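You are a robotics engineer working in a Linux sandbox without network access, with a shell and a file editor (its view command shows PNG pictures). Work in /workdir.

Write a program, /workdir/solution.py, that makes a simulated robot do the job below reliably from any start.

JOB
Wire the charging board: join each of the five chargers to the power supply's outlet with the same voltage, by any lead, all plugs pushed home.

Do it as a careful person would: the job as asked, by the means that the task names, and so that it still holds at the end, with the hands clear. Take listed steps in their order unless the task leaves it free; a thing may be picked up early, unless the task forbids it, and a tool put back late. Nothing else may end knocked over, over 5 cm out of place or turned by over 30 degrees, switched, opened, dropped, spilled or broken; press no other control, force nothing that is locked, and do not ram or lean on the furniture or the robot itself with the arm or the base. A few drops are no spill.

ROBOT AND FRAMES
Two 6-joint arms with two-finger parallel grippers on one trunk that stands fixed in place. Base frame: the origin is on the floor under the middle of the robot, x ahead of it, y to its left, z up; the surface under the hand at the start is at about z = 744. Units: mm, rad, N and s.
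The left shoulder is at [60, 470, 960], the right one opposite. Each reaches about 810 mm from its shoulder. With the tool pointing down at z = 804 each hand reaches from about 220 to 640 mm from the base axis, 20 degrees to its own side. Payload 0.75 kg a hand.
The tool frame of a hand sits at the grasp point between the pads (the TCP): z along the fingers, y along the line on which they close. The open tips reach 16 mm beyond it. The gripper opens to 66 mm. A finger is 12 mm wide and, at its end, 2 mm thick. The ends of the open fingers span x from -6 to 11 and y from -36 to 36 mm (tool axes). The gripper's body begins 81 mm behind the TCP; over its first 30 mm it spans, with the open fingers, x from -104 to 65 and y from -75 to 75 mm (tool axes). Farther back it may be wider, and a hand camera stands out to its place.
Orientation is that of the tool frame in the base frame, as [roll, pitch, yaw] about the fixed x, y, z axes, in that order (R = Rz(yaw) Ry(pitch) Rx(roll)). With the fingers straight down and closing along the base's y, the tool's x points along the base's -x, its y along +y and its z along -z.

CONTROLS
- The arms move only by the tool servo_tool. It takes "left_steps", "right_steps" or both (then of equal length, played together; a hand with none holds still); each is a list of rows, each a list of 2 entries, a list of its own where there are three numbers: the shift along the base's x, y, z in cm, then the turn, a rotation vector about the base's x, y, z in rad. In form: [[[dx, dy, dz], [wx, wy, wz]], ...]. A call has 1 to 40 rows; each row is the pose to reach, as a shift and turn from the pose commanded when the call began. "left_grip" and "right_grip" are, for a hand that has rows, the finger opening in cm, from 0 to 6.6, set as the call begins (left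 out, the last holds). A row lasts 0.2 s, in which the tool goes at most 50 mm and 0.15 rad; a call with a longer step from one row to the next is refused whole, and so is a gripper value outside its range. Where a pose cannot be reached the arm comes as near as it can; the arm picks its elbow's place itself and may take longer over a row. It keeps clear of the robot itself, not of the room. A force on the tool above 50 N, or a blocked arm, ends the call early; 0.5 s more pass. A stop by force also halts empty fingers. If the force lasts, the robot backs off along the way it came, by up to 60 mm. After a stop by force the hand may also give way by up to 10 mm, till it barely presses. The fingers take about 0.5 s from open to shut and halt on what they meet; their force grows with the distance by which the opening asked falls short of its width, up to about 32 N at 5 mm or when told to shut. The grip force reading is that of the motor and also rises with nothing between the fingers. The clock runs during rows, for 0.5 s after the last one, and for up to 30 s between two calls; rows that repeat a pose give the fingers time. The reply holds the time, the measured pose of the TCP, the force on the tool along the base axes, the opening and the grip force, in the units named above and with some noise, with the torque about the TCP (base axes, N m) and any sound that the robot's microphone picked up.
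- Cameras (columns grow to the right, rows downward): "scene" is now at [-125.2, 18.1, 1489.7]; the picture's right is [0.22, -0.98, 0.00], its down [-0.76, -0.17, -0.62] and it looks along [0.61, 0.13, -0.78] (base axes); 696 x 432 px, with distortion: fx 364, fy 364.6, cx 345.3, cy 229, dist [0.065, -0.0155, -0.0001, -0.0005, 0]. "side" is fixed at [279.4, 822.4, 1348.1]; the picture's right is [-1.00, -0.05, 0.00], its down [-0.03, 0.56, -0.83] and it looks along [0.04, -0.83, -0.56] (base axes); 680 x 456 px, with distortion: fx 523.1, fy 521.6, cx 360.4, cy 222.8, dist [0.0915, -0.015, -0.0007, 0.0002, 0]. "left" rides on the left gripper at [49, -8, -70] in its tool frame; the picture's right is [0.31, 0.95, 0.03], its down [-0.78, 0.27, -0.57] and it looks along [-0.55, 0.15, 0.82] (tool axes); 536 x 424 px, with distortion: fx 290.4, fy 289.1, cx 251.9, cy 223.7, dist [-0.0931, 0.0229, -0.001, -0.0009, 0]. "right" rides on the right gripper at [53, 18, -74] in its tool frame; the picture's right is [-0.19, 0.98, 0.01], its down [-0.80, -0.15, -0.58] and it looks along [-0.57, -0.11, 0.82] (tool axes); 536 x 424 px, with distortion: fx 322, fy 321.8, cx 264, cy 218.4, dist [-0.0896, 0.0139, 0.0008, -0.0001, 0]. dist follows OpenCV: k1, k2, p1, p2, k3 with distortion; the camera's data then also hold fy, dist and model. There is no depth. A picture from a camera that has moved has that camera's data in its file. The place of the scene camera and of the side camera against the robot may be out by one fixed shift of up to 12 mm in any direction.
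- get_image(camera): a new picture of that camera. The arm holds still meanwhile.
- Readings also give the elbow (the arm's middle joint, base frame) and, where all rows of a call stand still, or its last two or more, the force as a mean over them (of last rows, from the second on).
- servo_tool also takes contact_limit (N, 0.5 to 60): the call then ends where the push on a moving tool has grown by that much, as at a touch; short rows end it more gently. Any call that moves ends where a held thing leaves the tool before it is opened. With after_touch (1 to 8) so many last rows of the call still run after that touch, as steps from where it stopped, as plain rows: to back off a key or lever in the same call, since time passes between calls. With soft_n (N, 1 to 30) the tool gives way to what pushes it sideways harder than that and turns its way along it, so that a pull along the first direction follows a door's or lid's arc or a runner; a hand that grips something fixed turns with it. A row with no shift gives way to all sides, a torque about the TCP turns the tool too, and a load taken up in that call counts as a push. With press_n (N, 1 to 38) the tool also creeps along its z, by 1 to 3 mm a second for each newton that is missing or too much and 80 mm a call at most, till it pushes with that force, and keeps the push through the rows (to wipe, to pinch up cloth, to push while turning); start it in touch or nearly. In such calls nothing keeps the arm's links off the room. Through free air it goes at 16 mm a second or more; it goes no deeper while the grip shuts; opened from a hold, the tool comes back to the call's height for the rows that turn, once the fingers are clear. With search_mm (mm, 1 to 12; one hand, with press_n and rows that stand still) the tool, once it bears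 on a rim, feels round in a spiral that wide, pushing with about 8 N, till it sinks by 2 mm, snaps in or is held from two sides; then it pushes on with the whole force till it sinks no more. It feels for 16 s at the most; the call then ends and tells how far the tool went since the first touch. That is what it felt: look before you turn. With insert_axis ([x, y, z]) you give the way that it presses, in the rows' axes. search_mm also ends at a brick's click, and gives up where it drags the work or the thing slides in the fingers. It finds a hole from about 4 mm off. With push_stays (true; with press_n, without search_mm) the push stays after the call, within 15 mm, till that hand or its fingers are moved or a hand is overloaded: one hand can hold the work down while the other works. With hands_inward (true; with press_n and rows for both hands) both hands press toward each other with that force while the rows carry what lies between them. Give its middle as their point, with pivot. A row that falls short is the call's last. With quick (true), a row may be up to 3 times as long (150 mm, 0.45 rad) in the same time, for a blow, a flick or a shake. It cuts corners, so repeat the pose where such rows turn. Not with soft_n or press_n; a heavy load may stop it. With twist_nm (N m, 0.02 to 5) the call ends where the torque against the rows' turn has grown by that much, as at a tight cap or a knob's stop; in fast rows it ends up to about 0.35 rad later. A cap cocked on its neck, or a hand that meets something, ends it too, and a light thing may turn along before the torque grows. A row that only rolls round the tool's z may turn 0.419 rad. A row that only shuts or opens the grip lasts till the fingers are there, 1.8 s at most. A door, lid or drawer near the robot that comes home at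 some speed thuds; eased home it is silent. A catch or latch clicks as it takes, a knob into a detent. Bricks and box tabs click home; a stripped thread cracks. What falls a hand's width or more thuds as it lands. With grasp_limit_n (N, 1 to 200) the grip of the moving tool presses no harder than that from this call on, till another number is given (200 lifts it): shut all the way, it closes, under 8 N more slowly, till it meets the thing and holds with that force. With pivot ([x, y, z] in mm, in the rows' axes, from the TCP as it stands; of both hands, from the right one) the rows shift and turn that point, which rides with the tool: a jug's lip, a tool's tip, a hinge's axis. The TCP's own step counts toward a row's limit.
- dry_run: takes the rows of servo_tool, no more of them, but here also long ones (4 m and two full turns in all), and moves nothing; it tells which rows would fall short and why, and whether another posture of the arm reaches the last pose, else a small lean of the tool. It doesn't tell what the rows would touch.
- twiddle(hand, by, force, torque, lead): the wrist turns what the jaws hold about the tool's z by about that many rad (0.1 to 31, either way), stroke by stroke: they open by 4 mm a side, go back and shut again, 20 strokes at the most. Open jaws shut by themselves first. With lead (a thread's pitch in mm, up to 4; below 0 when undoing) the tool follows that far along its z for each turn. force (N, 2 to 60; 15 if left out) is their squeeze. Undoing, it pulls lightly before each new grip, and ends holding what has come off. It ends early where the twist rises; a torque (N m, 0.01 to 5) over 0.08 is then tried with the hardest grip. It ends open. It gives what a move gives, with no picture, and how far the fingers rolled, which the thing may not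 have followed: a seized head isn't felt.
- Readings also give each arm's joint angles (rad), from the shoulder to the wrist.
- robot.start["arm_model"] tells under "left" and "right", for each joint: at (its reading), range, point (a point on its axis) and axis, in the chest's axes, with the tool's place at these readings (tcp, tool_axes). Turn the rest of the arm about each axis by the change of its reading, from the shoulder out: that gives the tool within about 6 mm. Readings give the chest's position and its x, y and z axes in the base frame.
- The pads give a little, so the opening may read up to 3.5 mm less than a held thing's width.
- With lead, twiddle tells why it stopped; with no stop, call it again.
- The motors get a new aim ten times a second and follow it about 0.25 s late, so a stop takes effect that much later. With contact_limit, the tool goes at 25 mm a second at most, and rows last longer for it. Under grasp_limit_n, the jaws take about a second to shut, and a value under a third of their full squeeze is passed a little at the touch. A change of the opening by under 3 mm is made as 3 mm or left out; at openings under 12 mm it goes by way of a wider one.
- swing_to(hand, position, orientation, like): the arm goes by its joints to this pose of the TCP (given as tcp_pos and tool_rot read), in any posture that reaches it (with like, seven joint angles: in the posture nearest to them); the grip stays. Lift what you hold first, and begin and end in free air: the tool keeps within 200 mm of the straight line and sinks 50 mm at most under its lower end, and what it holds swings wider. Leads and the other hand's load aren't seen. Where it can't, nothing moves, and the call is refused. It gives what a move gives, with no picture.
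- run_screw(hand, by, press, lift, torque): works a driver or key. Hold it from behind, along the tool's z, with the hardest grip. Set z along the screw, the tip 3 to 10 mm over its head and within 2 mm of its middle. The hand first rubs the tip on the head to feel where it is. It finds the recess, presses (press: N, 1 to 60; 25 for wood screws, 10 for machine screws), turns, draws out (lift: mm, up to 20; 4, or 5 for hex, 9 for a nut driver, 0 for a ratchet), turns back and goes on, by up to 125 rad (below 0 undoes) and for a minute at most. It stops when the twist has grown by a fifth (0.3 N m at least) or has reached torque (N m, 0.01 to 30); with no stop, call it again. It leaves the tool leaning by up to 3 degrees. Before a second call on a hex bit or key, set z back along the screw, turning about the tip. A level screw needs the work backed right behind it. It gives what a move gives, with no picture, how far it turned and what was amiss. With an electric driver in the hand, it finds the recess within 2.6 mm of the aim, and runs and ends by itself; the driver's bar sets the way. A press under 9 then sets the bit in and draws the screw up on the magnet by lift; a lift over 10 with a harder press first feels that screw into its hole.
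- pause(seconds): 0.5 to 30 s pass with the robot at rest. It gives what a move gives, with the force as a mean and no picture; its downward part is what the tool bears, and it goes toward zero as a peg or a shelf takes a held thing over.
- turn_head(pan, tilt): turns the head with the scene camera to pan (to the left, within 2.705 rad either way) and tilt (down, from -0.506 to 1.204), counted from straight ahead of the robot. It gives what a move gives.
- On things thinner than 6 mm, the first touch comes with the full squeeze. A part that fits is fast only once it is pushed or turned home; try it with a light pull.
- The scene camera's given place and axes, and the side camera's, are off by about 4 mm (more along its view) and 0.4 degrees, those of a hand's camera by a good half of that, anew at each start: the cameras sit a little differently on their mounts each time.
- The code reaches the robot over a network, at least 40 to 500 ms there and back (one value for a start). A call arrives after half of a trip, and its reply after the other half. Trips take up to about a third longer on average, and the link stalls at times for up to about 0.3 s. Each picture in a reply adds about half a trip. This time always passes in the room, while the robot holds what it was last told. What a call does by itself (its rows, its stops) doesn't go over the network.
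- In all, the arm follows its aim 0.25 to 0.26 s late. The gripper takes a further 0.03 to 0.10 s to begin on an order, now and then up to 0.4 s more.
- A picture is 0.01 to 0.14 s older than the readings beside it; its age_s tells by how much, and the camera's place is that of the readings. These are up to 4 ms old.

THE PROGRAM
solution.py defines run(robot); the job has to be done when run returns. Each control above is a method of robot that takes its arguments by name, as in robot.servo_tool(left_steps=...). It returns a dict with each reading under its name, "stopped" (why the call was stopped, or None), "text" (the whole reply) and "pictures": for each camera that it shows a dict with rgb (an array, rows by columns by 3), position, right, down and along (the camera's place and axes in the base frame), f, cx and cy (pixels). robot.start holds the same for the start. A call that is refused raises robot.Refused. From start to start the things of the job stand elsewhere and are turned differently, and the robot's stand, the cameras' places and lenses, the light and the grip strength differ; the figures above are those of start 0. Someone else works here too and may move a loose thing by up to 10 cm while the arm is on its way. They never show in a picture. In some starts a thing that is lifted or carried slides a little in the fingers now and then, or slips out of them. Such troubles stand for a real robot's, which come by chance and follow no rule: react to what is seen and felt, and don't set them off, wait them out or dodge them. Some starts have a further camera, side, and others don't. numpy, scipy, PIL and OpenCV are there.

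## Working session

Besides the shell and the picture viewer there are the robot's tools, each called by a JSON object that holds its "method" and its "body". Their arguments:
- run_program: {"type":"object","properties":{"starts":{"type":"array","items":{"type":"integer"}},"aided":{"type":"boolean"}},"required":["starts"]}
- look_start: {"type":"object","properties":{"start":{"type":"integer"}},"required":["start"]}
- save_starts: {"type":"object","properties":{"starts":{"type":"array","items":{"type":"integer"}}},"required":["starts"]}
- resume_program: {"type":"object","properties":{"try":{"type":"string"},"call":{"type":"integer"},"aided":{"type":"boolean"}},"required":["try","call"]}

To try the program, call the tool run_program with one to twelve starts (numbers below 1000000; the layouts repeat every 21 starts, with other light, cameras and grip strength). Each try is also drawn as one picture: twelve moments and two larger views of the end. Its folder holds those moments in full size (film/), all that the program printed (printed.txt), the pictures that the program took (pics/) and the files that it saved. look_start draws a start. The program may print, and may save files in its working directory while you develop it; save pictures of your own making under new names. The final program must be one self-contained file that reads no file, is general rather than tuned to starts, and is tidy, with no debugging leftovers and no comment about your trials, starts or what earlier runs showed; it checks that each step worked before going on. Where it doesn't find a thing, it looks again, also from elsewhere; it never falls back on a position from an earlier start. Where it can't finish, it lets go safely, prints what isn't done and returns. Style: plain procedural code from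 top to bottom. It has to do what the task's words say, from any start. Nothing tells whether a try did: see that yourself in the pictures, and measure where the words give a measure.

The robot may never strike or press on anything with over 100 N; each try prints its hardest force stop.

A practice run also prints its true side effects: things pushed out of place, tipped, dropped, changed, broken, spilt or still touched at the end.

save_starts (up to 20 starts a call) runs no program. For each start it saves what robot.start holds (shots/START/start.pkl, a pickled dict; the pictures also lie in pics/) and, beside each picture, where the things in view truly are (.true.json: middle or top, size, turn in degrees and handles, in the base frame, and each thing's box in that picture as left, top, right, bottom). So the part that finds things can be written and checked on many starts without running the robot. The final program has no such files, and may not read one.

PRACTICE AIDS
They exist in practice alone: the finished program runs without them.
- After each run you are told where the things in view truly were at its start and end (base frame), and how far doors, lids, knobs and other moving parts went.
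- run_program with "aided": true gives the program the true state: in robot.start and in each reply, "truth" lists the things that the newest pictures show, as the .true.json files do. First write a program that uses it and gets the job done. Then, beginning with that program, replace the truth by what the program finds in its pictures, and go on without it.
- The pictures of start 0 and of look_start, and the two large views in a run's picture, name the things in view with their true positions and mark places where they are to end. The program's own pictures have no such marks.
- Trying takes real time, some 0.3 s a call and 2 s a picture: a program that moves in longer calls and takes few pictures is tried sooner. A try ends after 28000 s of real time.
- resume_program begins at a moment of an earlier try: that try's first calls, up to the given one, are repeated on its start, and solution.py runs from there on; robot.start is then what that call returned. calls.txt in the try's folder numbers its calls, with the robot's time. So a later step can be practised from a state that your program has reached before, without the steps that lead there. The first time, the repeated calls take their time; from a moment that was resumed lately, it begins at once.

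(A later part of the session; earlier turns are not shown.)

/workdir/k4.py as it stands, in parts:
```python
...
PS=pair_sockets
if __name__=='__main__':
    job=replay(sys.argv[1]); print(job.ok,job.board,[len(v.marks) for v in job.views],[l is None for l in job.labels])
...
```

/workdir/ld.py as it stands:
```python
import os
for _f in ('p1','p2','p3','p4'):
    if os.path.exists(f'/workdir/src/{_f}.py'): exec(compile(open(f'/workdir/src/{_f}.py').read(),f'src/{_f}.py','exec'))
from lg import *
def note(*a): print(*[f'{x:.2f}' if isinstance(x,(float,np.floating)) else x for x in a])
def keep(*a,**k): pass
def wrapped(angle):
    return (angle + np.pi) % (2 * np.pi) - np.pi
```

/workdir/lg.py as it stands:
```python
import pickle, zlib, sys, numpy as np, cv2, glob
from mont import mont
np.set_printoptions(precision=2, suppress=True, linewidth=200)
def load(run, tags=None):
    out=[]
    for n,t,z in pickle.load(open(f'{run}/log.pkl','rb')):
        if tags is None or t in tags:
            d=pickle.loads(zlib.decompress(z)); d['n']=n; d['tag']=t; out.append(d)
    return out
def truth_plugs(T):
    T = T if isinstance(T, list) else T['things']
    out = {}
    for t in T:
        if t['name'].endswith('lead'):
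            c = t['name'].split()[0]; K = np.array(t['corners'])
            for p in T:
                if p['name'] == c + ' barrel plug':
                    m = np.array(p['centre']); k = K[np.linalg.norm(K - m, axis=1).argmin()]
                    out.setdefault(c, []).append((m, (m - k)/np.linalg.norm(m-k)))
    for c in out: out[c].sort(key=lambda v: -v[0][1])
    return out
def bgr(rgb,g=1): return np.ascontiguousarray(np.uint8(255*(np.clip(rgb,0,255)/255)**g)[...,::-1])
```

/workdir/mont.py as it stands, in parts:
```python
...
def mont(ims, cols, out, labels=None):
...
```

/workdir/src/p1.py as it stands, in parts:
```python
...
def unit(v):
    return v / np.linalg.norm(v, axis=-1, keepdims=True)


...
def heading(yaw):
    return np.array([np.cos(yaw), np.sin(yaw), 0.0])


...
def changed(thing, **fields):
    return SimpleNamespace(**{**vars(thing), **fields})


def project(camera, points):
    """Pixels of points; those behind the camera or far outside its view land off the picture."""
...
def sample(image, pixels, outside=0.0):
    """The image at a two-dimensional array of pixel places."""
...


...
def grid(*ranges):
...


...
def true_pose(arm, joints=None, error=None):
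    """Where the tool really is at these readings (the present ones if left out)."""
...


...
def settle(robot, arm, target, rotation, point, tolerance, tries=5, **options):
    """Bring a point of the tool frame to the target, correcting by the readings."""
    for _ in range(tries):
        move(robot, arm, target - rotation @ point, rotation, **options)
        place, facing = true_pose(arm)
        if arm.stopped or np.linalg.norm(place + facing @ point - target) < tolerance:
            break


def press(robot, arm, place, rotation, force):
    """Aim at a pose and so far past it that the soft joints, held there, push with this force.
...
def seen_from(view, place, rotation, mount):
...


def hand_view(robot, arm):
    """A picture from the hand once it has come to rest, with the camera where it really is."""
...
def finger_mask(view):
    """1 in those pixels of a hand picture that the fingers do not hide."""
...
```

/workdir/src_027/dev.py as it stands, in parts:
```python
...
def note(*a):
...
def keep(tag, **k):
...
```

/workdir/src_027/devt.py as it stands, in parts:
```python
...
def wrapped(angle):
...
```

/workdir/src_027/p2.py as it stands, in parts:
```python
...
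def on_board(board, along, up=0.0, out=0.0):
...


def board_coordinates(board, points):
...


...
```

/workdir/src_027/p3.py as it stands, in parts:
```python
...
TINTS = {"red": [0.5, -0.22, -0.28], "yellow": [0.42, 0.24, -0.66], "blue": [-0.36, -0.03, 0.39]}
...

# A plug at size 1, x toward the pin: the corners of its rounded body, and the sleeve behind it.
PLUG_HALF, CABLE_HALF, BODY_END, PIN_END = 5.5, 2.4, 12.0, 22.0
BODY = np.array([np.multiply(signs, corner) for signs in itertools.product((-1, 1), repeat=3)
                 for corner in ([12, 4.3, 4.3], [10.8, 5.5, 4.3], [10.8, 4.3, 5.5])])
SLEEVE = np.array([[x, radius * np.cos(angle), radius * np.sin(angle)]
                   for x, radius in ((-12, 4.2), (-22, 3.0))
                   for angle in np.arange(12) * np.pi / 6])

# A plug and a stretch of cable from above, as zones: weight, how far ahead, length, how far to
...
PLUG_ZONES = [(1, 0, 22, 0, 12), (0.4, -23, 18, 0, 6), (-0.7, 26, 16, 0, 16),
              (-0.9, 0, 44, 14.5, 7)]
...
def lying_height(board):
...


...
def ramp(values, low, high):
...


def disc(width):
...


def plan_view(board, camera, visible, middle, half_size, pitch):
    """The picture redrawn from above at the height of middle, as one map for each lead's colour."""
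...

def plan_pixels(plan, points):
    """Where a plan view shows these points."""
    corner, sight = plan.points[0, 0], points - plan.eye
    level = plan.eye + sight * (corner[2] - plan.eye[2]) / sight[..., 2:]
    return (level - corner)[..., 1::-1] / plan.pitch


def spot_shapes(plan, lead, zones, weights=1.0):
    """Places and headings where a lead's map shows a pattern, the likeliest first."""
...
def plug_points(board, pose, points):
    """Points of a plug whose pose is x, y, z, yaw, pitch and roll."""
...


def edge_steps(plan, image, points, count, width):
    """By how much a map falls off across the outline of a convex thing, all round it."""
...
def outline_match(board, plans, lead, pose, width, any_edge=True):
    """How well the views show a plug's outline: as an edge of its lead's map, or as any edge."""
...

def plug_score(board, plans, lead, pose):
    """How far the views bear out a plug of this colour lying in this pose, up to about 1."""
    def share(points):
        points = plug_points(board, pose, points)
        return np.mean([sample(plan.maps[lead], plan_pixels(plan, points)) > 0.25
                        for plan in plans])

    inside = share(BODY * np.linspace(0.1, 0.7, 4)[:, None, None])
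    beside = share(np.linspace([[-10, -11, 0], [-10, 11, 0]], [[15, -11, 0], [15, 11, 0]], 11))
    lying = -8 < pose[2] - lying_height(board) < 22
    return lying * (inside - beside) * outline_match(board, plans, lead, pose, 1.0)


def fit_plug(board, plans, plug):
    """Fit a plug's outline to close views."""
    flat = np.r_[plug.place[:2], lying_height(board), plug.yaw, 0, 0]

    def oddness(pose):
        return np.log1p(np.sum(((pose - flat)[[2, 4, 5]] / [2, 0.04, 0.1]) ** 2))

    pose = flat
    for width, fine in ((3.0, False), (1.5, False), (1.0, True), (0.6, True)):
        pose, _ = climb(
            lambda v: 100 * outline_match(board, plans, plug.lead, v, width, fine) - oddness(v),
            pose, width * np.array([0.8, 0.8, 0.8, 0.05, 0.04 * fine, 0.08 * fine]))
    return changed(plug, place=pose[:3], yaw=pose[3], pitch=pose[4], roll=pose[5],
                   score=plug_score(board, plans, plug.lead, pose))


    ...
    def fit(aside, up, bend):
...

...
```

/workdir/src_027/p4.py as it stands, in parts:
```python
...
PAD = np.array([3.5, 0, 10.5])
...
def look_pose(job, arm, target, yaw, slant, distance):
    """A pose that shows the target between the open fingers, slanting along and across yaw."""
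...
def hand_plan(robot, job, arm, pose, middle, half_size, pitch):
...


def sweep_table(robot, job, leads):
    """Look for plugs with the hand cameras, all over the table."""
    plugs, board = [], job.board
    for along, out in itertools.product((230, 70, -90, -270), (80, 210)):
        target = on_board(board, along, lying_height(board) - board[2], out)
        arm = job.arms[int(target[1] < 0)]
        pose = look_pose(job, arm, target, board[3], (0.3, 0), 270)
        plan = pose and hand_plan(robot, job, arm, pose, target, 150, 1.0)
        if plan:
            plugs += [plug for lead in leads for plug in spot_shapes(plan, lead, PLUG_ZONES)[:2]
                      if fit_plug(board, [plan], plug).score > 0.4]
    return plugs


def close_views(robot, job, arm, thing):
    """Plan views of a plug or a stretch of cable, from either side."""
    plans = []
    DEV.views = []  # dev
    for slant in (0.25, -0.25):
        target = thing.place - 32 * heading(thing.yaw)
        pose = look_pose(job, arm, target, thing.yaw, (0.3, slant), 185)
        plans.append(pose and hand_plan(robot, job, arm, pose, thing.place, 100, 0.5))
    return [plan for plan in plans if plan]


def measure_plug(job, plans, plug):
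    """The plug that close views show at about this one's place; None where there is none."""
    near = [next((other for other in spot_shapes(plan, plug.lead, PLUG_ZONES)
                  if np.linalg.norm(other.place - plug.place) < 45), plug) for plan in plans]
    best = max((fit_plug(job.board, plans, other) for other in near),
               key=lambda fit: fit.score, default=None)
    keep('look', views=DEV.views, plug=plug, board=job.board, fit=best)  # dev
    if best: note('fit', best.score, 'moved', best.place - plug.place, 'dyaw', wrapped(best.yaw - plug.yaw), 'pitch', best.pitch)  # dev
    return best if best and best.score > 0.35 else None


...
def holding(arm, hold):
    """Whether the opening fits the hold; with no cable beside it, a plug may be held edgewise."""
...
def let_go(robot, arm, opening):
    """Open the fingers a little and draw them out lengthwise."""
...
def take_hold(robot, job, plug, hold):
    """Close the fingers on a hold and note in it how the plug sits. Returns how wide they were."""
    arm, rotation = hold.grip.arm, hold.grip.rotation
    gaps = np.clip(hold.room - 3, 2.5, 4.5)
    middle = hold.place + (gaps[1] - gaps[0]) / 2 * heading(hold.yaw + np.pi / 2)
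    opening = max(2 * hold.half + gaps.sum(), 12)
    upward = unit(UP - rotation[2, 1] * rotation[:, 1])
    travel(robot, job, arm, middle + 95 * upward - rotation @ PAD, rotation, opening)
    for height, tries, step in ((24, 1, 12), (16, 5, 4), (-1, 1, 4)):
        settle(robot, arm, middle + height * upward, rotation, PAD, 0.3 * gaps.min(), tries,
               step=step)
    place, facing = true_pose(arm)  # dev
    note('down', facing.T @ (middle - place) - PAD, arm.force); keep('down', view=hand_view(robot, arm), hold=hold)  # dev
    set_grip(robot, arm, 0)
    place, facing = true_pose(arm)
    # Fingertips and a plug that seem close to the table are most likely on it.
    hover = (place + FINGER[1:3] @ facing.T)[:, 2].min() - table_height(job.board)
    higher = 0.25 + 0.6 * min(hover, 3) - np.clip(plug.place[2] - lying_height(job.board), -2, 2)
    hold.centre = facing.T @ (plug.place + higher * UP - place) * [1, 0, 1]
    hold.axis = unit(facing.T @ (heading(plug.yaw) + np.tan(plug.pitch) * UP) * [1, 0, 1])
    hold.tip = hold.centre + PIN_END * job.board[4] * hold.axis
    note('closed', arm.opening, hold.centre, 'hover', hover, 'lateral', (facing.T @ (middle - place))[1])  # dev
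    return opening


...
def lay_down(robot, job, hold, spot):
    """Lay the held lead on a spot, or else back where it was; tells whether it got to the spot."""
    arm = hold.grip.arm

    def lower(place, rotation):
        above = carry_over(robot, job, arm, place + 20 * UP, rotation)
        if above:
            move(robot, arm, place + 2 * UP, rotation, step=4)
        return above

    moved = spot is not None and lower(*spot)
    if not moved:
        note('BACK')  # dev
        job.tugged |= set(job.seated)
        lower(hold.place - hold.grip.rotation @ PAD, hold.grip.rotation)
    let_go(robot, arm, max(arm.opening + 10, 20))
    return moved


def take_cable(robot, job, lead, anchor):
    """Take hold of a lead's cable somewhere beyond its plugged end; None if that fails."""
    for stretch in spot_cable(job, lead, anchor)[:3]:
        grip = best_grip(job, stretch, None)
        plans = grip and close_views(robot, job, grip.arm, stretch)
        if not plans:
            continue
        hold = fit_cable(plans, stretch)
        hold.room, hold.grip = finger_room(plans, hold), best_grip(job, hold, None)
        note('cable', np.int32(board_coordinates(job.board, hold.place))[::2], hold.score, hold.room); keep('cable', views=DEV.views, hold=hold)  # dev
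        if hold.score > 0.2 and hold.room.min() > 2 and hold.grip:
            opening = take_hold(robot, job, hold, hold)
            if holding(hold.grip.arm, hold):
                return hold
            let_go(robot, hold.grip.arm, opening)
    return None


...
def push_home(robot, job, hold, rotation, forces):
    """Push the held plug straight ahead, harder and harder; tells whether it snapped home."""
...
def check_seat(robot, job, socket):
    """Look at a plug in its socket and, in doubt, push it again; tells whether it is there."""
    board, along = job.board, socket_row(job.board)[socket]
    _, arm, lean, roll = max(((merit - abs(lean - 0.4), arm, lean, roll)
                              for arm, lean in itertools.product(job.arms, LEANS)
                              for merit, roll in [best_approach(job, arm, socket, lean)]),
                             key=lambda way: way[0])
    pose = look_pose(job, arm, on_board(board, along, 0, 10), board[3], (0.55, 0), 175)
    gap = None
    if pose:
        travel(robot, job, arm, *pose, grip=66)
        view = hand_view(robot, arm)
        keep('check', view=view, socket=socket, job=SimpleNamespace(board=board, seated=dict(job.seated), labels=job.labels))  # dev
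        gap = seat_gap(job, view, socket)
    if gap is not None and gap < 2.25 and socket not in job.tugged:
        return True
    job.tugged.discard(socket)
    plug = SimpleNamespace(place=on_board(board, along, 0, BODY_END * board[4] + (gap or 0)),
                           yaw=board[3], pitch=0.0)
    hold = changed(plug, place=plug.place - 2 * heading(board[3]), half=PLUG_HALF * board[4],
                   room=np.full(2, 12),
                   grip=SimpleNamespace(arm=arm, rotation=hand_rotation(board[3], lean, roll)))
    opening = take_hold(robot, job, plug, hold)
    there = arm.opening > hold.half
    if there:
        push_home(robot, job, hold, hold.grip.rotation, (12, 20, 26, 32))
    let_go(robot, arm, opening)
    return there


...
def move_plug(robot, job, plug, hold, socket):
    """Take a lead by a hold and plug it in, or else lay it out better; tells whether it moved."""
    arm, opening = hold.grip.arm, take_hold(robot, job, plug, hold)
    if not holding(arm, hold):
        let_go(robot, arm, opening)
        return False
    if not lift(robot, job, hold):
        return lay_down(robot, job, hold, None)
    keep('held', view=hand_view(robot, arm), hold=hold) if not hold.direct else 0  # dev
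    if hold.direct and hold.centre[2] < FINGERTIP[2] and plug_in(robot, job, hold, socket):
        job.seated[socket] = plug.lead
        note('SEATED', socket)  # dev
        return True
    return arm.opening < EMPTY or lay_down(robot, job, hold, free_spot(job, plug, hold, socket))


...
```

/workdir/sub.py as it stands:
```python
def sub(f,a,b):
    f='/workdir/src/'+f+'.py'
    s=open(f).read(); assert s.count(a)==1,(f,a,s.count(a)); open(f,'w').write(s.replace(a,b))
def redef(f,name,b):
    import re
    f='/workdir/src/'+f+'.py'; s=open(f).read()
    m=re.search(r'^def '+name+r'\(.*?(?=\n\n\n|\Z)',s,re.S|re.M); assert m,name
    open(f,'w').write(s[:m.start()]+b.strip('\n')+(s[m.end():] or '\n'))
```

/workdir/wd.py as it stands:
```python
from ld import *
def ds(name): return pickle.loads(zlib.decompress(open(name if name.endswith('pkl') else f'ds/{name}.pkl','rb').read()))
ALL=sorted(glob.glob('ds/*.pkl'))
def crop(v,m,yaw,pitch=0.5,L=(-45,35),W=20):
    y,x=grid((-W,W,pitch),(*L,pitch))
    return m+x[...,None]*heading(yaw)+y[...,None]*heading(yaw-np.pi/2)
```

View /workdir/v/m.png

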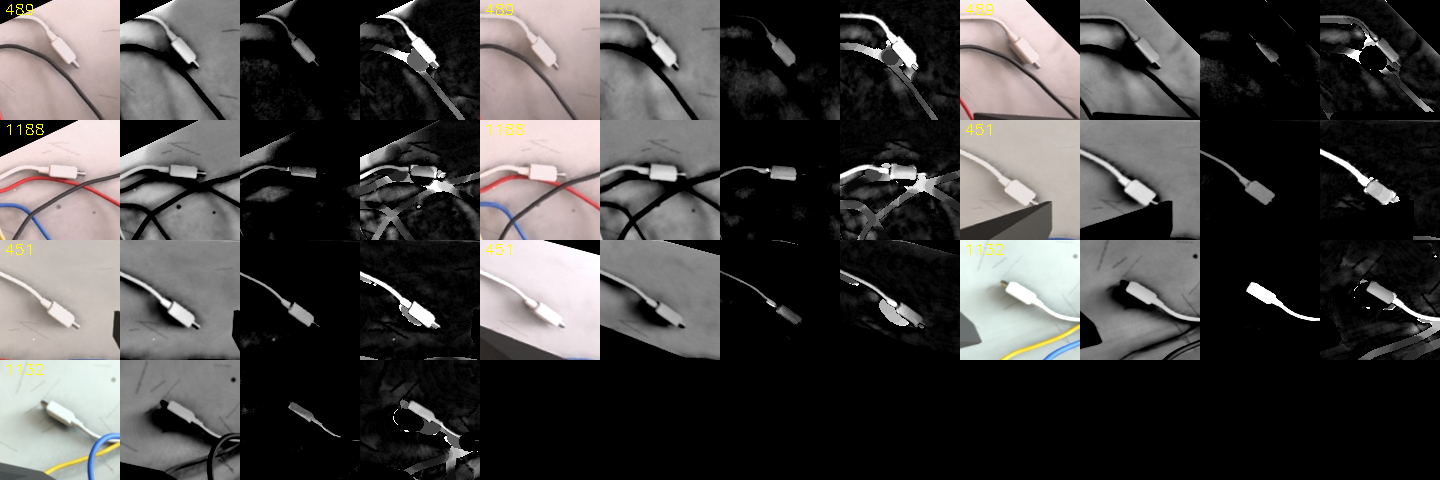

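```bash
cd /workdir && mkdir -p ft && cat > w6.py <<'P'
from wd import *
cv2.setNumThreads(1)
def stretched(plan, lead):
    image=plan.maps[lead]; k=round(4/plan.pitch)
    gain=1/np.maximum(cv2.dilate(cv2.blur(image,(k,k)),np.ones((10*k,10*k))),0.2)
    return changed(plan,maps={**plan.maps,lead:np.minimum(image*gain,1)},thin={**plan.thin,lead:np.minimum(plan.thin[lead]*gain,1)})
def small(p,f):
    j,i=np.int32(plan_pixels(p,(f.place-10*heading(f.yaw))[None])[0]); h=int(42/p.pitch); i=np.clip(i,0,len(p.seen)-1); j=np.clip(j,0,len(p.seen)-1); s=np.s_[max(i-h,0):i+h,max(j-h,0):j+h]
    return SimpleNamespace(eye=p.eye,points=p.points[s][:1,:1].copy(),pitch=p.pitch,seen=p.seen[s],maps={f.lead:np.float16(p.maps[f.lead][s])},colours=np.float16(p.colours[s]))
def label(d,f):
    e=[(np.linalg.norm((m-f.place)[:2]),abs(wrapped(y-f.yaw))) for c,m,y in d['true'] if c==f.lead]
    return min(e,default=(999,0))
if __name__=='__main__':
  rng=np.random.default_rng(0)
  for f in (ALL+sorted(glob.glob('sw/*')))[int(sys.argv[1])::2]:
    o='ft/'+f.replace('/','_'); out=[]
    if os.path.exists(o): continue
    for d in ds(f):
        b=d['board']
        if d['tag']=='look':
            if len(d['views'])<2: continue
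            P=[plan_view(b,v,finger_mask(v),d['plug'].place,(100,100),0.5) for v in d['views']]
            if not all(P): continue
            if d['fit']: out.append(dict(kind='logged',n=d['n'],b=b,fit=d['fit'],err=label(d,d['fit']),plans=[small(p,d['fit']) for p in P]))
            if not(d['plug'].lead=='white' or board_coordinates(b,d['plug'].place)[0]<-270 or rng.random()<0.1): continue
            sets=[[stretched(p,'white') for p in P]]
        elif d['tag']=='sweep':
            sets=[]
            for v in d['views']:
                sight=unit(true_pose(v.arm,v.joints)[1]@(np.array([8.,0,16])-v.arm.mount[0])); t=v.place+sight*(lying_height(b)-v.place[2])/sight[2]
                p=plan_view(b,v,finger_mask(v),t,(150,150),1.0)
                if p: sets.append([stretched(p,'white')])
        else: continue
        for P in sets:
            for rank,s in enumerate(spot_shapes(P[0],'white',PLUG_ZONES)[:3]):
                g=fit_plug(b,P,s); out.append(dict(kind=d['tag'],n=d['n'],b=b,fit=g,spot=s.score,rank=rank,err=label(d,g),plans=[small(p,g) for p in P]))
    open(o,'wb').write(zlib.compress(pickle.dumps(out),1))
P
export OMP_NUM_THREADS=1 OPENBLAS_NUM_THREADS=1; (timeout 570 python3 w6.py 0 & timeout 570 python3 w6.py 1; wait); ls ft | wc -l
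```

```text
61
```

```bash
cd /workdir && export OMP_NUM_THREADS=1 OPENBLAS_NUM_THREADS=1; (timeout 270 python3 w6.py 0 & timeout 270 python3 w6.py 1; wait); ls ft | wc -l; cat > w7.py <<'P'
from wd import *
PIN=np.array([[x,2.75*np.cos(a),2.75*np.sin(a)] for x in (12,22) for a in np.arange(12)*np.pi/6])
def fits():
    for f in sorted(glob.glob('ft/*')):
        for r in ds(f):
            for p in r['plans']: p.colours=np.float32(p.colours); p.maps={k:np.float32(v) for k,v in p.maps.items()}
            r['run']=f[6:-4]; g=r['fit']; r['pose']=np.r_[g.place,g.yaw,g.pitch,getattr(g,'roll',0)]; yield r
def feats(r):
    b,pose,lead=r['b'],r['pose'],r['fit'].lead; F=[]
    for p in r['plans']:
        e=[np.linalg.norm(edge_steps(p,p.colours,plug_points(b,pose,part),c,1.0),axis=1) for part,c in ((BODY,90),(SLEEVE,40),(PIN,30))]
        e=[x/(x+0.08) for x in e]
        top=np.stack([*grid((-9,9.1,1.5),(-3,3.1,1.5)),np.full((13,5),5.)],-1); t=sample(p.colours,plan_pixels(p,plug_points(b,pose,top)))
        bends=np.linspace(-.7,.7,15); cab=[]
        for be in bends:
            L=np.array([-22,0,-1.5])-np.outer(np.arange(2,10),heading(be))+np.outer([-5,0,5],heading(be+np.pi/2))[:,None]
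            m=sample(p.maps[lead],plan_pixels(p,plug_points(b,pose,L))).mean(1); cab.append(m[1]-max(m[0],m[2]))
        F.append([e[0].mean(),np.percentile(e[0],20),e[1].mean(),e[2].mean(),t[...,0].std(),max(cab)])
    return np.r_[r['fit'].score,np.mean(F,0),pose[2]-lying_height(b),pose[4]]
if __name__=='__main__':
    R=[]
    for r in fits():
        p=r['plans'][0]; pts=crop(None,r['fit'].place,r['fit'].yaw,0.8)
        R.append(dict(run=r['run'],n=r['n'],kind=r['kind'],lead=r['fit'].lead,err=r['err'],rank=r.get('rank'),spot=r.get('spot'),f=feats(r),at=np.int32(board_coordinates(r['b'],r['fit'].place))[::2],im=np.uint8(255*np.clip(0.5+sample(p.colours[...,0],plan_pixels(p,pts))/1.5,0,1))))
    pickle.dump(R,open('feats.pkl','wb'))
P
python3 w7.py; cat > w8.py <<'P'
from lg import *
R=pickle.load(open('feats.pkl','rb'))
print('score body body20 sleeve pin std cable dz pitch')
for kind,leads in (('logged',['red','yellow','blue']),('logged',['black']),('logged',['white']),('look',['white']),('sweep',['white'])):
    S=[r for r in R if r['kind']==kind and r['lead'] in leads]
    T=np.array([r['f'] for r in S if r['err'][0]<13 and r['err'][1]<.4]); Fa=[r for r in S if r['err'][0]>30 and r['f'][0]>0.25]
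    print(kind,leads,len(S),'true',len(T),'false>0.25',len(Fa))
    for q in (1,5,50): print('  ',q,np.percentile(T,q,axis=0))
    for r in sorted(Fa,key=lambda r:-r['f'][0])[:9]: print('   F',r['f'],r['run'],r['n'],r['at'],round(r['err'][0]))
P
python3 w8.py | sed 's/  */ /g'
```

```text
61
score body body20 sleeve pin std cable dz pitch
logged ['red', 'yellow', 'blue'] 360 true 339 false>0.25 6
 1 [ 0.54 0.83 0.76 0.83 0.48 0.02 0.5 -1.14 -0.08]
 5 [ 0.87 0.89 0.9 0.88 0.52 0.02 0.97 -0.51 -0.03]
 50 [0.93 0.92 0.93 0.92 0.6 0.04 1. 0.54 0. ]
 F [ 0.71 0.84 0.75 0.82 0.44 0.43 0.14 32.2 -0.11] 016_5 837 [-354 193] 999
 F [0.45 0.63 0.35 0.71 0.28 0.25 0. 6.27 0.03] 016_5 873 [-344 184] 999
 F [ 0.35 0.53 0.25 0.81 0.58 0.05 1. -1.48 0.01] 019_79 448 [ 96 158] 173
 F [ 0.27 0.63 0.47 0.56 0.6 0.11 0.4 -119.45 0. ] 016_5 1020 [-155 -53] 999
 F [ 0.27 0.62 0.53 0.56 0.58 0.05 0.31 -151.75 0.04] 016_5 910 [-153 -58] 999
 F [ 0.27 0.61 0.47 0.54 0.57 0.1 0.37 -122.5 -0. ] 016_5 789 [-154 -54] 999
logged ['black'] 163 true 113 false>0.25 7
 1 [ 0.57 0.78 0.68 0.78 0.44 0.03 0.42 -2.45 -0.05]
 5 [ 0.59 0.81 0.76 0.8 0.51 0.04 0.69 -1.59 -0.03]
 50 [ 0.81 0.85 0.85 0.84 0.6 0.06 0.89 -0.2 0. ]
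 F [ 0.42 0.67 0.56 0.73 0.53 0.2 -0.06 -0.38 0. ] 021_69 436 [-399 207] 999
 F [ 0.38 0.65 0.5 0.75 0.46 0.29 0.31 -5.29 -0.01] 021_69 609 [-398 215] 999
 F [0.35 0.65 0.51 0.71 0.53 0.16 0.37 0.22 0.01] 021_69 1072 [-400 205] 999
 F [ 0.32 0.69 0.59 0.73 0.56 0.21 -0.08 0.54 0. ] 021_69 527 [-398 208] 999
 F [ 0.31 0.63 0.46 0.7 0.49 0.3 0.49 -7.36 0.02] 021_69 745 [-398 216] 999
 F [ 0.3 0.67 0.58 0.74 0.58 0.16 -0.12 0.2 -0. ] 021_69 936 [-398 207] 999
 F [ 0.27 0.72 0.47 0.75 0.46 0.44 0.89 1.04 -0.01] 019_69 331 [ 34 115] 227
logged ['white'] 182 true 114 false>0.25 5
 1 [ 0.17 0.69 0.59 0.6 0.41 0.01 0.09 -1.5 -0.13]
 5 [ 0.4 0.71 0.63 0.67 0.43 0.01 0.17 -0.76 -0.01]
 50 [0.69 0.78 0.76 0.75 0.52 0.02 0.92 0.43 0. ]
 F [ 0.43 0.6 0.24 0.46 0.63 0.19 0.03 -4.62 0.11] 029_137 1005 [-396 268] 239
 F [ 0.42 0.63 0.42 0.27 0.38 0.04 0.05 0.36 -0. ] 029_137 604 [-260 32] 145
 F [ 0.42 0.58 0.26 0.44 0.39 0.12 0.35 10.36 0.06] 029_137 560 [-390 56] 228
 F [ 0.33 0.55 0.19 0.54 0.31 0.06 -0. 0.24 -0. ] 029_137 893 [-394 168] 209
 F [ 0.3 0.5 0.23 0.52 0.34 0.11 0.14 -0.85 -0.02] 029_137 856 [-298 176] 115
look ['white'] 881 true 126 false>0.25 73
 1 [ 0.26 0.5 0.08 0.5 0.22 0.01 0.08 -1.91 -0.08]
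 5 [ 0.47 0.68 0.54 0.6 0.42 0.01 0.2 -1.21 -0.01]
 50 [0.69 0.78 0.76 0.74 0.52 0.02 0.95 0.36 0. ]
 F [ 0.6 0.82 0.76 0.71 0.3 0.01 0.26 5.13 -0.43] 019_72 126 [173 121] 50
 F [ 0.49 0.73 0.63 0.61 0.24 0.23 0.42 -0.56 0.01] 029_137 1005 [-493 235] 318
 F [ 0.48 0.73 0.47 0.46 0.5 0.17 0.14 1.15 -0.01] 029_137 968 [ 39 147] 169
 F [ 0.46 0.67 0.33 0.75 0.19 0.09 0. -4.39 0.04] 021_80 80 [173 127] 107
 F [ 0.43 0.64 0.28 0.42 0.74 0.09 0.13 -2.59 0.02] 019_80 126 [182 134] 107
 F [ 0.43 0.63 0.43 0.27 0.38 0.04 0.06 0.43 -0. ] 029_137 604 [-260 32] 145
 F [ 0.42 0.53 0.15 0.71 0.19 0.17 0. 16.52 0.47] 021_69 745 [-353 153] 999
 F [ 0.41 0.58 0.32 0.41 0.38 0.11 0.3 11.25 0.03] 029_137 560 [-390 56] 228
 F [ 0.4 0.67 0.43 0.57 0.31 0.06 0.47 1.7 -0.01] 029_137 126 [ 0 145] 180
sweep ['white'] 303 true 24 false>0.25 62
 1 [ 0. 0.57 0.31 0.41 0.25 0.01 0.02 -22.76 -0.13]
 5 [ 0. 0.59 0.39 0.56 0.36 0.01 0.13 -19.17 -0.03]
 50 [ 0.55 0.77 0.72 0.67 0.55 0.01 0.85 -0.4 0.01]
 F [ 0.62 0.74 0.22 0.43 0.49 0.03 0.32 0.28 -0. ] 019_78 451 [ 9 165] 103
 F [ 0.59 0.69 0.14 0.46 0.19 0.03 0.44 0.36 -0.02] 019_78 451 [-32 176] 137
 F [ 0.56 0.74 0.54 0.42 0.13 0.04 0.98 0.23 -0.02] 029_137 1188 [-128 137] 194
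 F [ 0.55 0.66 0.12 0.42 0.16 0.02 0.46 0.31 -0.02] 019_78 451 [-37 177] 142
 F [ 0.54 0.68 0.42 0.73 0.06 0.06 0. -7.04 0.07] 019_79 536 [-72 192] 147
 F [ 0.52 0.66 0.2 0.46 0.16 0.05 0.29 -0.85 -0. ] 027_134 392 [-8 66] 999
 F [0.51 0.52 0.23 0.62 0.17 0.02 0. 0.01 0.01] 019_79 357 [ 97 227] 323
 F [ 0.5 0.61 0.2 0.45 0.5 0.03 0.21 0.11 -0. ] 029_137 489 [122 166] 90
 F [ 0.5 0.57 0.3 0.71 0.17 0.03 0.18 1. -0.01] 019_79 536 [ 93 225] 316
```

```bash
cd /workdir && sed -i 's/t\[...,0\].std()/np.subtract(*np.percentile(t[...,0],[75,25]))/' w7.py && python3 w7.py; cat > w8.py <<'P'
from lg import *
R=pickle.load(open('feats.pkl','rb'))
for r in R:
    f=r['f']; r['s']=(min(f[2],f[3],f[4]+0.15)-min(0.5*f[5],0.15))*(f[0]>0.3)*(-8<f[7]<22)
ims=[];lab=[]
for kinds in (['logged','look'],['sweep']):
    S=[r for r in R if r['kind'] in kinds and not(r['kind']=='logged' and r['lead']=='white')]
    T=sorted([r for r in S if r['err'][0]<13 and r['err'][1]<.4],key=lambda r:r['s']); F=sorted([r for r in S if r['err'][0]>30],key=lambda r:-r['s']); M=sorted([r for r in S if r['err'][0]<=30 and not(r['err'][0]<13 and r['err'][1]<.4)],key=lambda r:-r['s'])
    print(len(T),len(F),len(M))
    for t,X in (('T',T[:24 if len(kinds)>1 else 12]),('F',F[:12]),('M',M[:12])):
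        for r in X: ims.append(cv2.copyMakeBorder(cv2.resize(r['im'],None,fx=1.25,fy=1.25),16,0,0,2,0)); lab.append(f"{t}{r['lead'][:3]} {r['s']*100:.0f} {r['f'][0]*100:.0f}")
mont(ims,12,'v/m.png',lab)
P
python3 w8.py
```

```text
578 815 11
24 273 6
```

View /workdir/v/m.png

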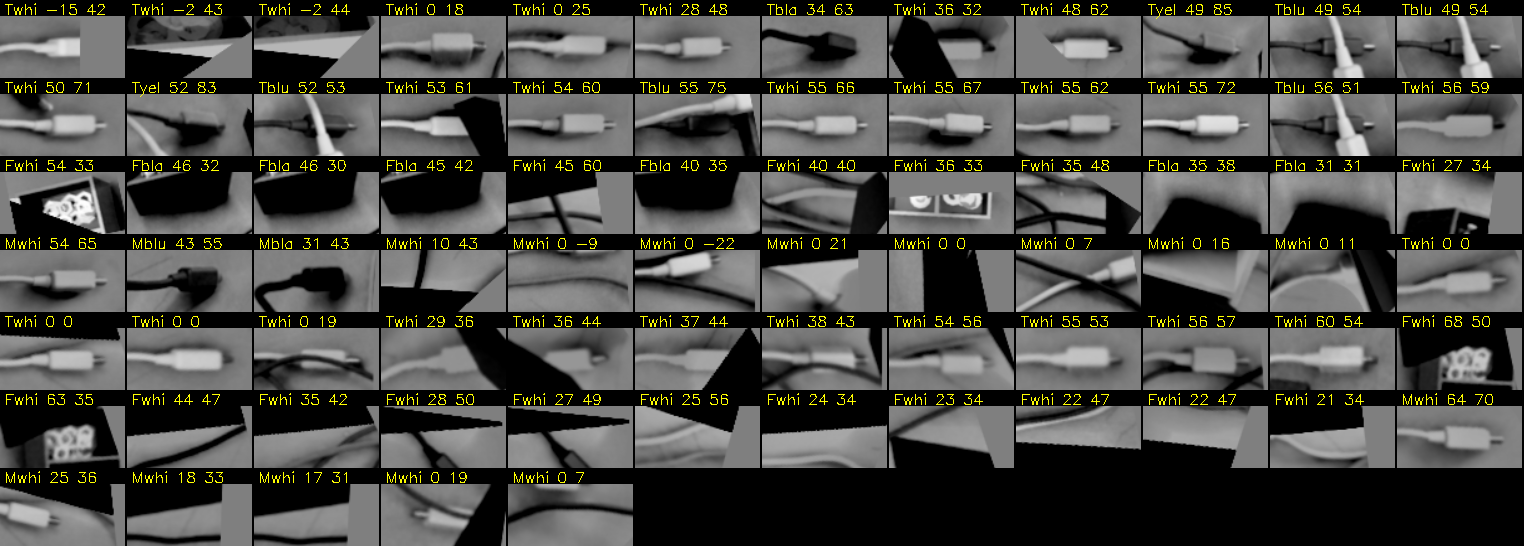

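```bash
cd /workdir && cp -r src src_029 && python3 - <<'P'
from sub import *
sub('p3','''# A plug at size 1, x toward the pin: the corners of its rounded body, and the sleeve behind it.''','''# A plug at size 1, x toward the pin: the corners of its rounded body, its sleeve and its pin.''')
sub('p3','''SLEEVE = np.array([[x, radius * np.cos(angle), radius * np.sin(angle)]
                   for x, radius in ((-12, 4.2), (-22, 3.0))
                   for angle in np.arange(12) * np.pi / 6])
''','''SLEEVE, PIN = (np.array([[x, radius * np.cos(angle), radius * np.sin(angle)]
                         for x, radius in ends for angle in np.arange(12) * np.pi / 6])
               for ends in (((-12, 4.2), (-22, 3.0)), ((BODY_END, 2.75), (PIN_END, 2.75))))
''')
sub('p3','''def plan_pixels(plan, points):''','''def heightened(plan, lead):
    """The plan in which to seek a lead. Glare can leave white faint, so its map is stretched."""
    if lead != "white":
        return plan
    cells = round(4 / plan.pitch)
    peaks = cv2.dilate(cv2.blur(plan.maps[lead], (cells, cells)), np.ones((10 * cells,) * 2))
    maps, thin = ({**images, lead: ramp(images[lead], 0, np.maximum(peaks, 0.2))}
                  for images in (plan.maps, plan.thin))
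    return changed(plan, maps=maps, thin=thin)


def plan_pixels(plan, points):''')
redef('p3','plug_score','''def wholeness(board, plan, pose):
    """How clearly a view shows the faintest part of a plug's outline, round an even top."""
    body, sleeve, pin = (
        1 - 0.08 / (0.08 + np.linalg.norm(
            edge_steps(plan, plan.colours, plug_points(board, pose, part), 90, 1.0), axis=1))
        for part in (BODY, SLEEVE, PIN))
    top = plug_points(board, pose, np.linspace(np.linspace([-9, -3, 5], [9, -3, 5], 13),
                                               np.linspace([-9, 3, 5], [9, 3, 5], 13), 5))
    low, high = np.percentile(sample(plan.colours, plan_pixels(plan, top))[..., 0], [25, 75])
    faintest = min(np.percentile(body, 20), sleeve.mean(), pin.mean() + 0.15)
    return faintest - min((high - low) / 2, 0.15)


def plug_score(board, plans, lead, pose):
    """How far the views bear out a plug of this colour lying in this pose, up to about 1."""
    def share(points):
        points = plug_points(board, pose, points)
        return np.mean([sample(plan.maps[lead], plan_pixels(plan, points)) > 0.25
                        for plan in plans])

    inside = share(BODY * np.linspace(0.1, 0.7, 4)[:, None, None])
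    beside = share(np.linspace([[-10, -11, 0], [-10, 11, 0]], [[15, -11, 0], [15, 11, 0]], 11))
    lying = -8 < pose[2] - lying_height(board) < 22
    whole = ramp(np.mean([wholeness(board, plan, pose) for plan in plans]), 0.3, 0.55)
    return lying * whole * (inside - beside) * outline_match(board, plans, lead, pose, 1.0)
''')
sub('p3','''    """Fit a plug's outline to close views."""''','''    """Fit a plug's outline to close views; a single view cannot tell its height."""''')
sub('p3','''    pose = flat
''','''    pose, tall = flat, len(plans) > 1
''')
sub('p3','''np.array([0.8, 0.8, 0.8, 0.05, 0.04 * fine, 0.08 * fine])''','''np.array([0.8, 0.8, 0.8 * tall, 0.05, 0.04 * fine, 0.08 * fine])''')
P
cat > w9.py <<'P'
from w7 import *
R=[]
for r in fits():
    if r['kind']=='logged' and r['fit'].lead=='white' and r['err'][0]<30: continue
    s=plug_score(r['b'],r['plans'],r['fit'].lead,r['pose'])
    if r['kind']=='sweep':
        p=r['plans'][0]; f=r['fit']; sight=f.place-p.eye; s=fit_plug(r['b'],r['plans'],changed(f,place=p.eye+sight*(lying_height(r['b'])-p.eye[2])/sight[2])).score
    R.append((r['kind']=='sweep','T' if r['err'][0]<13 and r['err'][1]<.4 else 'F' if r['err'][0]>30 else 'M',round(float(s),2),r['fit'].lead[:3],r['run'],r['n']))
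for sw in (0,1):
    print('T',[f'{r[2]}{r[3]}' for r in sorted(r for r in R if r[0]==sw and r[1]=='T')[:20]])
    print('F',[r[2:] for r in sorted(r for r in R if r[0]==sw and r[1]=='F')[::-1][:7]])
    print('M',[r[2:] for r in sorted(r for r in R if r[0]==sw and r[1]=='M')[::-1][:4]])
P
python3 w9.py
cat > w10.py <<'P'
from wd import *
for name in ('029_137','029_143','029_134'):
    D=ds(name); V={v.arm.name:v for d in D if d['tag']=='look' for v in d['views']}; s=D[0]; b=s['board']; c=s['views'][0]
    job=SimpleNamespace(board=b,arms=[V['left'].arm,V['right'].arm],seated={})
    job.plan=plan_view(b,c,np.ones(c.rgb.shape[:2]),on_board(b,-40,lying_height(b)-b[2],140),(210,460),2.0); job.box_distances=np.full(job.plan.seen.shape,99.)
    al,ou=grid((-380,340,4.),(-10,300,4.)); pts=on_board(b,al,lying_height(b)-b[2],ou); zone=(al>-340)&(al<300)&(ou>25)&(ou<265)
    for A,O,dist in (((230,70,-90,-270),(80,210),270),((250,120,-10,-140,-270),(80,210),270),((260,150,40,-70,-180,-290),(90,220),270),((260,150,40,-70,-180,-290),(70,190),270),((260,150,40,-70,-180,-290),(50,160),270),((250,120,-10,-140,-270),(50,160),270)):
        n=0;k=0
        for a,o in itertools.product(A,O):
            t=on_board(b,a,lying_height(b)-b[2],o); arm=job.arms[int(t[1]<0)]; pose=look_pose(job,arm,t,b[3],(0.3,0),dist)
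            if not pose: continue
            v=seen_from(V[arm.name],*pose,arm.mount); k+=1
            n=n+cv2.erode(np.uint8((sample(finger_mask(v),project(v,pts))>.9)&(abs(pts-t).max(2)<150)),disc(11))
        print(name,len(A),O,k,f'{(n[zone]>0).mean():.2f} {(n[zone]>1).mean():.2f}',end=' | ')
    print()
P
python3 w10.py
```

```text
T ['0.0whi', '0.0whi', '0.0whi', '0.0whi', '0.04whi', '0.11whi', '0.13whi', '0.17bla', '0.41blu', '0.41blu', '0.46blu', '0.46whi', '0.47whi', '0.51blu', '0.52whi', '0.53blu', '0.54bla', '0.56blu', '0.56whi', '0.56whi']
F [(0.36, 'whi', '019_72', 126), (0.26, 'whi', '019_78', 409), (0.24, 'bla', '021_69', 436), (0.2, 'whi', '021_69', 352), (0.2, 'bla', '021_69', 936), (0.16, 'whi', '029_137', 1005), (0.16, 'whi', '029_137', 126)]
M [(0.62, 'whi', '019_78', 419), (0.07, 'blu', '027_128', 500), (0.04, 'whi', '027_134', 120), (0.01, 'bla', '027_129', 596)]
T ['0.0whi', '0.0whi', '0.05whi', '0.15whi', '0.19whi', '0.51whi', '0.52whi', '0.53whi', '0.54whi', '0.54whi', '0.56whi', '0.62whi', '0.63whi', '0.64whi', '0.65whi', '0.7whi', '0.7whi', '0.7whi', '0.7whi', '0.71whi']
F [(0.53, 'whi', '022_69', 24), (0.37, 'whi', '016_5', 813), (0.29, 'whi', '021_69', 401), (0.28, 'whi', '019_78', 451), (0.25, 'whi', '027_134', 392), (0.21, 'whi', '019_79', 536), (0.17, 'whi', '019_79', 357)]
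M [(0.69, 'whi', '019_78', 451), (0.1, 'whi', '021_72', 383), (0.0, 'whi', '029_137', 489), (-0.0, 'whi', '019_79', 492)]
029_137 4 (80, 210) 8 0.96 0.46 | 029_137 5 (80, 210) 10 1.00 0.57 | 029_137 6 (90, 220) 12 1.00 0.66 | 029_137 6 (70, 190) 12 1.00 0.75 | 029_137 6 (50, 160) 12 0.96 0.78 | 029_137 5 (50, 160) 10 0.94 0.67 | 
029_143 4 (80, 210) 8 0.96 0.50 | 029_143 5 (80, 210) 10 1.00 0.62 | 029_143 6 (90, 220) 12 1.00 0.69 | 029_143 6 (70, 190) 12 1.00 0.80 | 029_143 6 (50, 160) 12 0.99 0.85 | 029_143 5 (50, 160) 10 0.99 0.77 | 
029_134 4 (80, 210) 8 0.96 0.53 | 029_134 5 (80, 210) 10 1.00 0.66 | 029_134 6 (90, 220) 12 1.00 0.72 | 029_134 6 (70, 190) 12 1.00 0.83 | 029_134 6 (50, 160) 12 1.00 0.93 | 029_134 5 (50, 160) 10 1.00 0.86 | 
```

```bash
cd /workdir && python3 - <<'P'
from sub import *
sub('p3','''    whole = ramp(np.mean([wholeness(board, plan, pose) for plan in plans]), 0.3, 0.55)
    return lying * whole * (inside - beside) * outline_match(board, plans, lead, pose, 1.0)
''','''    score = lying * (inside - beside) * outline_match(board, plans, lead, pose, 1.0)
    if lead not in TINTS:
        # Shadows and pale things pass for black and white, so there the shape has to tell.
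        score *= ramp(np.mean([wholeness(board, plan, pose) for plan in plans]), 0.3, 0.55)
    return score
''')
redef('p4','sweep_table','''def sweep_table(robot, job, leads):
    """Look for plugs with the hand cameras, all over the table. These outrank the head's finds."""
    plugs, board = [], job.board
    for along, out in itertools.product(range(260, -300, -110), (70, 200)):
        target = on_board(board, along, lying_height(board) - board[2], out)
        arm = job.arms[int(target[1] < 0)]
        pose = look_pose(job, arm, target, board[3], (0.3, 0), 270)
        plan = pose and hand_plan(robot, job, arm, pose, target, 150, 1.0)
        for lead in leads if plan else ():
            keen = heightened(plan, lead)
            plugs += [fit_plug(board, [keen], plug)
                      for plug in spot_shapes(keen, lead, PLUG_ZONES)[:5]]
    note('swept', [(p.lead, *np.int32(board_coordinates(board, p.place))[::2].tolist(), round(float(p.score), 2)) for p in plugs if p.score > 0.3])  # dev
    return [changed(plug, score=plug.score + 2) for plug in plugs if plug.score > 0.4]
''')
sub('p4','''    return [plan for plan in plans if plan]
''','''    return [heightened(plan, thing.lead) for plan in plans if plan]
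''')
sub('p4','''    near = [next((other for other in spot_shapes(plan, plug.lead, PLUG_ZONES)
                  if np.linalg.norm(other.place - plug.place) < 45), plug) for plan in plans]
    best = max((fit_plug(job.board, plans, other) for other in near),
               key=lambda fit: fit.score, default=None)
''','''    near = [other for plan in plans for other in [plug, *spot_shapes(plan, plug.lead, PLUG_ZONES)]
            if np.linalg.norm(other.place - plug.place) < 45]
    best = max((fit_plug(job.board, plans, other) for other in near),
               key=lambda fit: fit.score, default=None)
''')
sub('p4','''    """Close the fingers on a hold and note in it how the plug sits. Returns how wide they were."""''','''    """Close the fingers on a hold and note in it how the plug sits; False if they can't get there."""''')
sub('p4','''    opening = max(2 * hold.half + gaps.sum(), 12)
''','''    hold.opening = max(2 * hold.half + gaps.sum(), 12)
''')
sub('p4','''rotation @ PAD, rotation, opening)
    for height''','''rotation @ PAD, rotation, hold.opening)
    for height''')
sub('p4','''    place, facing = true_pose(arm)  # dev
    note('down', facing.T @ (middle - place) - PAD, arm.force); keep('down', view=hand_view(robot, arm), hold=hold)  # dev
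''','''    place, facing = true_pose(arm)
    note('down', facing.T @ (middle - place) - PAD, arm.force); keep('down', view=hand_view(robot, arm), hold=hold)  # dev
    if np.linalg.norm(place + facing @ PAD - middle) > 12:
        note('BLOCKED')  # dev
        return False
''')
sub('p4','''(facing.T @ (middle - place))[1])  # dev
    return opening
''','''(facing.T @ (middle - place))[1])  # dev
    return True
''')
sub('p4','''            opening = take_hold(robot, job, hold, hold)
            if holding(hold.grip.arm, hold):
                return hold
            let_go(robot, hold.grip.arm, opening)
''','''            if take_hold(robot, job, hold, hold) and holding(hold.grip.arm, hold):
                return hold
            let_go(robot, hold.grip.arm, hold.opening)
''')
sub('p4','''    opening = take_hold(robot, job, plug, hold)
    there = arm.opening > hold.half
    if there:
        push_home(robot, job, hold, hold.grip.rotation, (12, 20, 26, 32))
    let_go(robot, arm, opening)
''','''    reached = take_hold(robot, job, plug, hold)
    there = arm.opening > hold.half
    if reached and there:
        push_home(robot, job, hold, hold.grip.rotation, (12, 20, 26, 32))
    let_go(robot, arm, hold.opening)
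''')
sub('p4','''    arm, opening = hold.grip.arm, take_hold(robot, job, plug, hold)
    if not holding(arm, hold):
        let_go(robot, arm, opening)
''','''    arm = hold.grip.arm
    if not (take_hold(robot, job, plug, hold) and holding(arm, hold)):
        let_go(robot, arm, hold.opening)
''')
sub('p4','''"""Close the fingers on a hold and note in it how the plug sits; False if they can't get there."""''','''"""Close the fingers on a hold and note in it how the plug sits; False if they are blocked."""''')
P
cat runs/02[5-9]*/notes.txt | grep ' down ' | sed 's/.*down \[ *//; s/\].*//' | awk '{print int(sqrt($1*$1+$2*$2+$3*$3))}' | sort -n | uniq -c | tr '\n' ';'
grep -A45 '^\[413 ' runs/029_start134/notes.txt | sed 's/  */ /g' | cut -c1-130 | head -60
```

```text
      5 0;     29 1;     98 2;     59 3;     37 4;     23 5;     13 6;      8 7;      1 8;      3 9;      1 10;      1 17;      1 33;[413 782s] ---- PLUG yellow to 8 [-115 37] yaw 1.75 score 0.73
[422 800s] fit 0.83 moved [-6.93 3.86 1.2 ] dyaw -0.77 pitch -0.01
[422 800s] hold r direct behind 3.50 room [ 3.5 12. ] roll -0.30 m -0.88
[432 814s] down [1.41 1.98 3.72] [-10.3 -9.2 8.9]
[435 817s] closed 10.30 [ 2.86 0. 13.65] hover 3.63 lateral 2.29
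[443 837s] front [-0.43 1.02 3.05] 10.30 [-4.1 -2.1 2.4]
[446 840s] push 4 [-0.22 2.5 -3.48] 10.30 [-7.5 -2.9 -0.1]
[447 841s] push 8 [-0.08 2.29 -6.02] 10.30 [-12.1 -4.1 3.7]
[448 843s] push 12 [-0.1 2.01 -6.29] 10.30 [-20.3 -5.3 5.6]
[449 846s] push 16 [-0.26 2.06 -6.44] 10.30 [-21.4 -7.4 6.3]
[450 848s] push 20 [-0.21 1.96 -6.75] 10.30 [-17.6 -4.4 7.7]
[451 851s] push 24 [-0.17 1.92 -6.93] 10.30 [-22.8 -6.9 6.6]
[452 854s] push 28 [-0.16 1.71 -7.22] 10.30 [-23.8 -7.7 6.7]
[453 856s] push 32 [-0.15 1.5 -7.42] 10.30 [-20.4 -6.3 9.5]
[454 859s] push 36 [-0.18 1.44 -7.65] 10.30 [-17.5 -4. 8.8]
[455 862s] push 40 [-0.14 1.26 -7.96] 10.30 [-22.6 -8.1 9.7]
[458 865s] FAILED
[463 871s] front [-0.63 1.73 2.51] 10.30 [-6.5 -3.1 2.1]
[466 874s] push 4 [-2.65 5.23 -3.7 ] 10.30 [-7.6 -3.8 2.6]
[467 876s] push 8 [-2.53 4.79 -3.87] 10.30 [-16.1 -5.2 1.4]
[468 877s] push 12 [-2.48 4.75 -3.94] 10.30 [-22.2 -7.2 4.9]
[469 880s] push 16 [-2.63 4.7 -4.19] 10.30 [-17.1 -3.6 4.6]
[470 882s] push 20 [-2.61 4.6 -4.19] 10.30 [-22. -6. 7.8]
[471 885s] push 24 [-2.41 4.4 -4.22] 10.30 [-16.1 -3.2 4.4]
[472 888s] push 28 [-2.39 4.19 -4.22] 10.30 [-19.1 -4. 5.5]
[473 891s] push 32 [-2.25 4.2 -4.25] 10.30 [-19.3 -3.5 7.2]
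[474 893s] push 36 [-1.97 3.91 -4.17] 10.30 [-16.8 -2.8 4.4]
[475 896s] push 40 [-0.49 3.06 -5.93] 10.30 [-11. -1.3 -2.1]
[478 899s] FAILED
[483 906s] front [ 0.37 -2.93 2.66] 10.30 [-6.7 -4.3 1.8]
[486 909s] push 4 [-1.28 -0.08 -4.29] 10.30 [-7.1 -3.6 2.3]
[487 911s] push 8 [-0.18 1.87 -6.39] 10.30 [-12.2 -3.1 2.5]
[488 912s] push 12 [-0.22 1.63 -6.71] 10.30 [-22. -6.4 4.2]
[489 915s] push 16 [-0.21 1.47 -6.76] 10.30 [-20.5 -5.4 5.9]
[490 918s] push 20 [-0.18 1.37 -6.87] 10.30 [-21.4 -6.4 6.7]
[491 920s] push 24 [-0.14 1.29 -7.29] 10.30 [-18.1 -4.9 7.9]
[492 923s] push 28 [-0.1 1.4 -7.4] 10.30 [-21.5 -5.6 5.9]
[493 926s] push 32 [-0.16 1.4 -7.99] 10.30 [-19. -4.4 8.6]
[494 928s] push 36 [-0.1 1.43 -7.84] 10.10 [-22.9 -7.3 4.7]
[495 931s] push 40 [-0.15 1.16 -8.27] 10.30 [-22.7 -6.4 8.7]
[498 934s] FAILED
[499 936s] lay at [-200 70] 0
[508 958s] ---- PLUG yellow to 8 [-204 70] yaw 0.70 score 0.85
[517 970s] fit 0.94 moved [-1.78 -0.11 0.33] dyaw 0.06 pitch 0.00
[517 970s] hold r direct behind 1 room [12. 12.] roll 0.00 m -0.22
[522 980s] down [1.12 0.27 2.32] [-8.7 -5.7 10.8]
```

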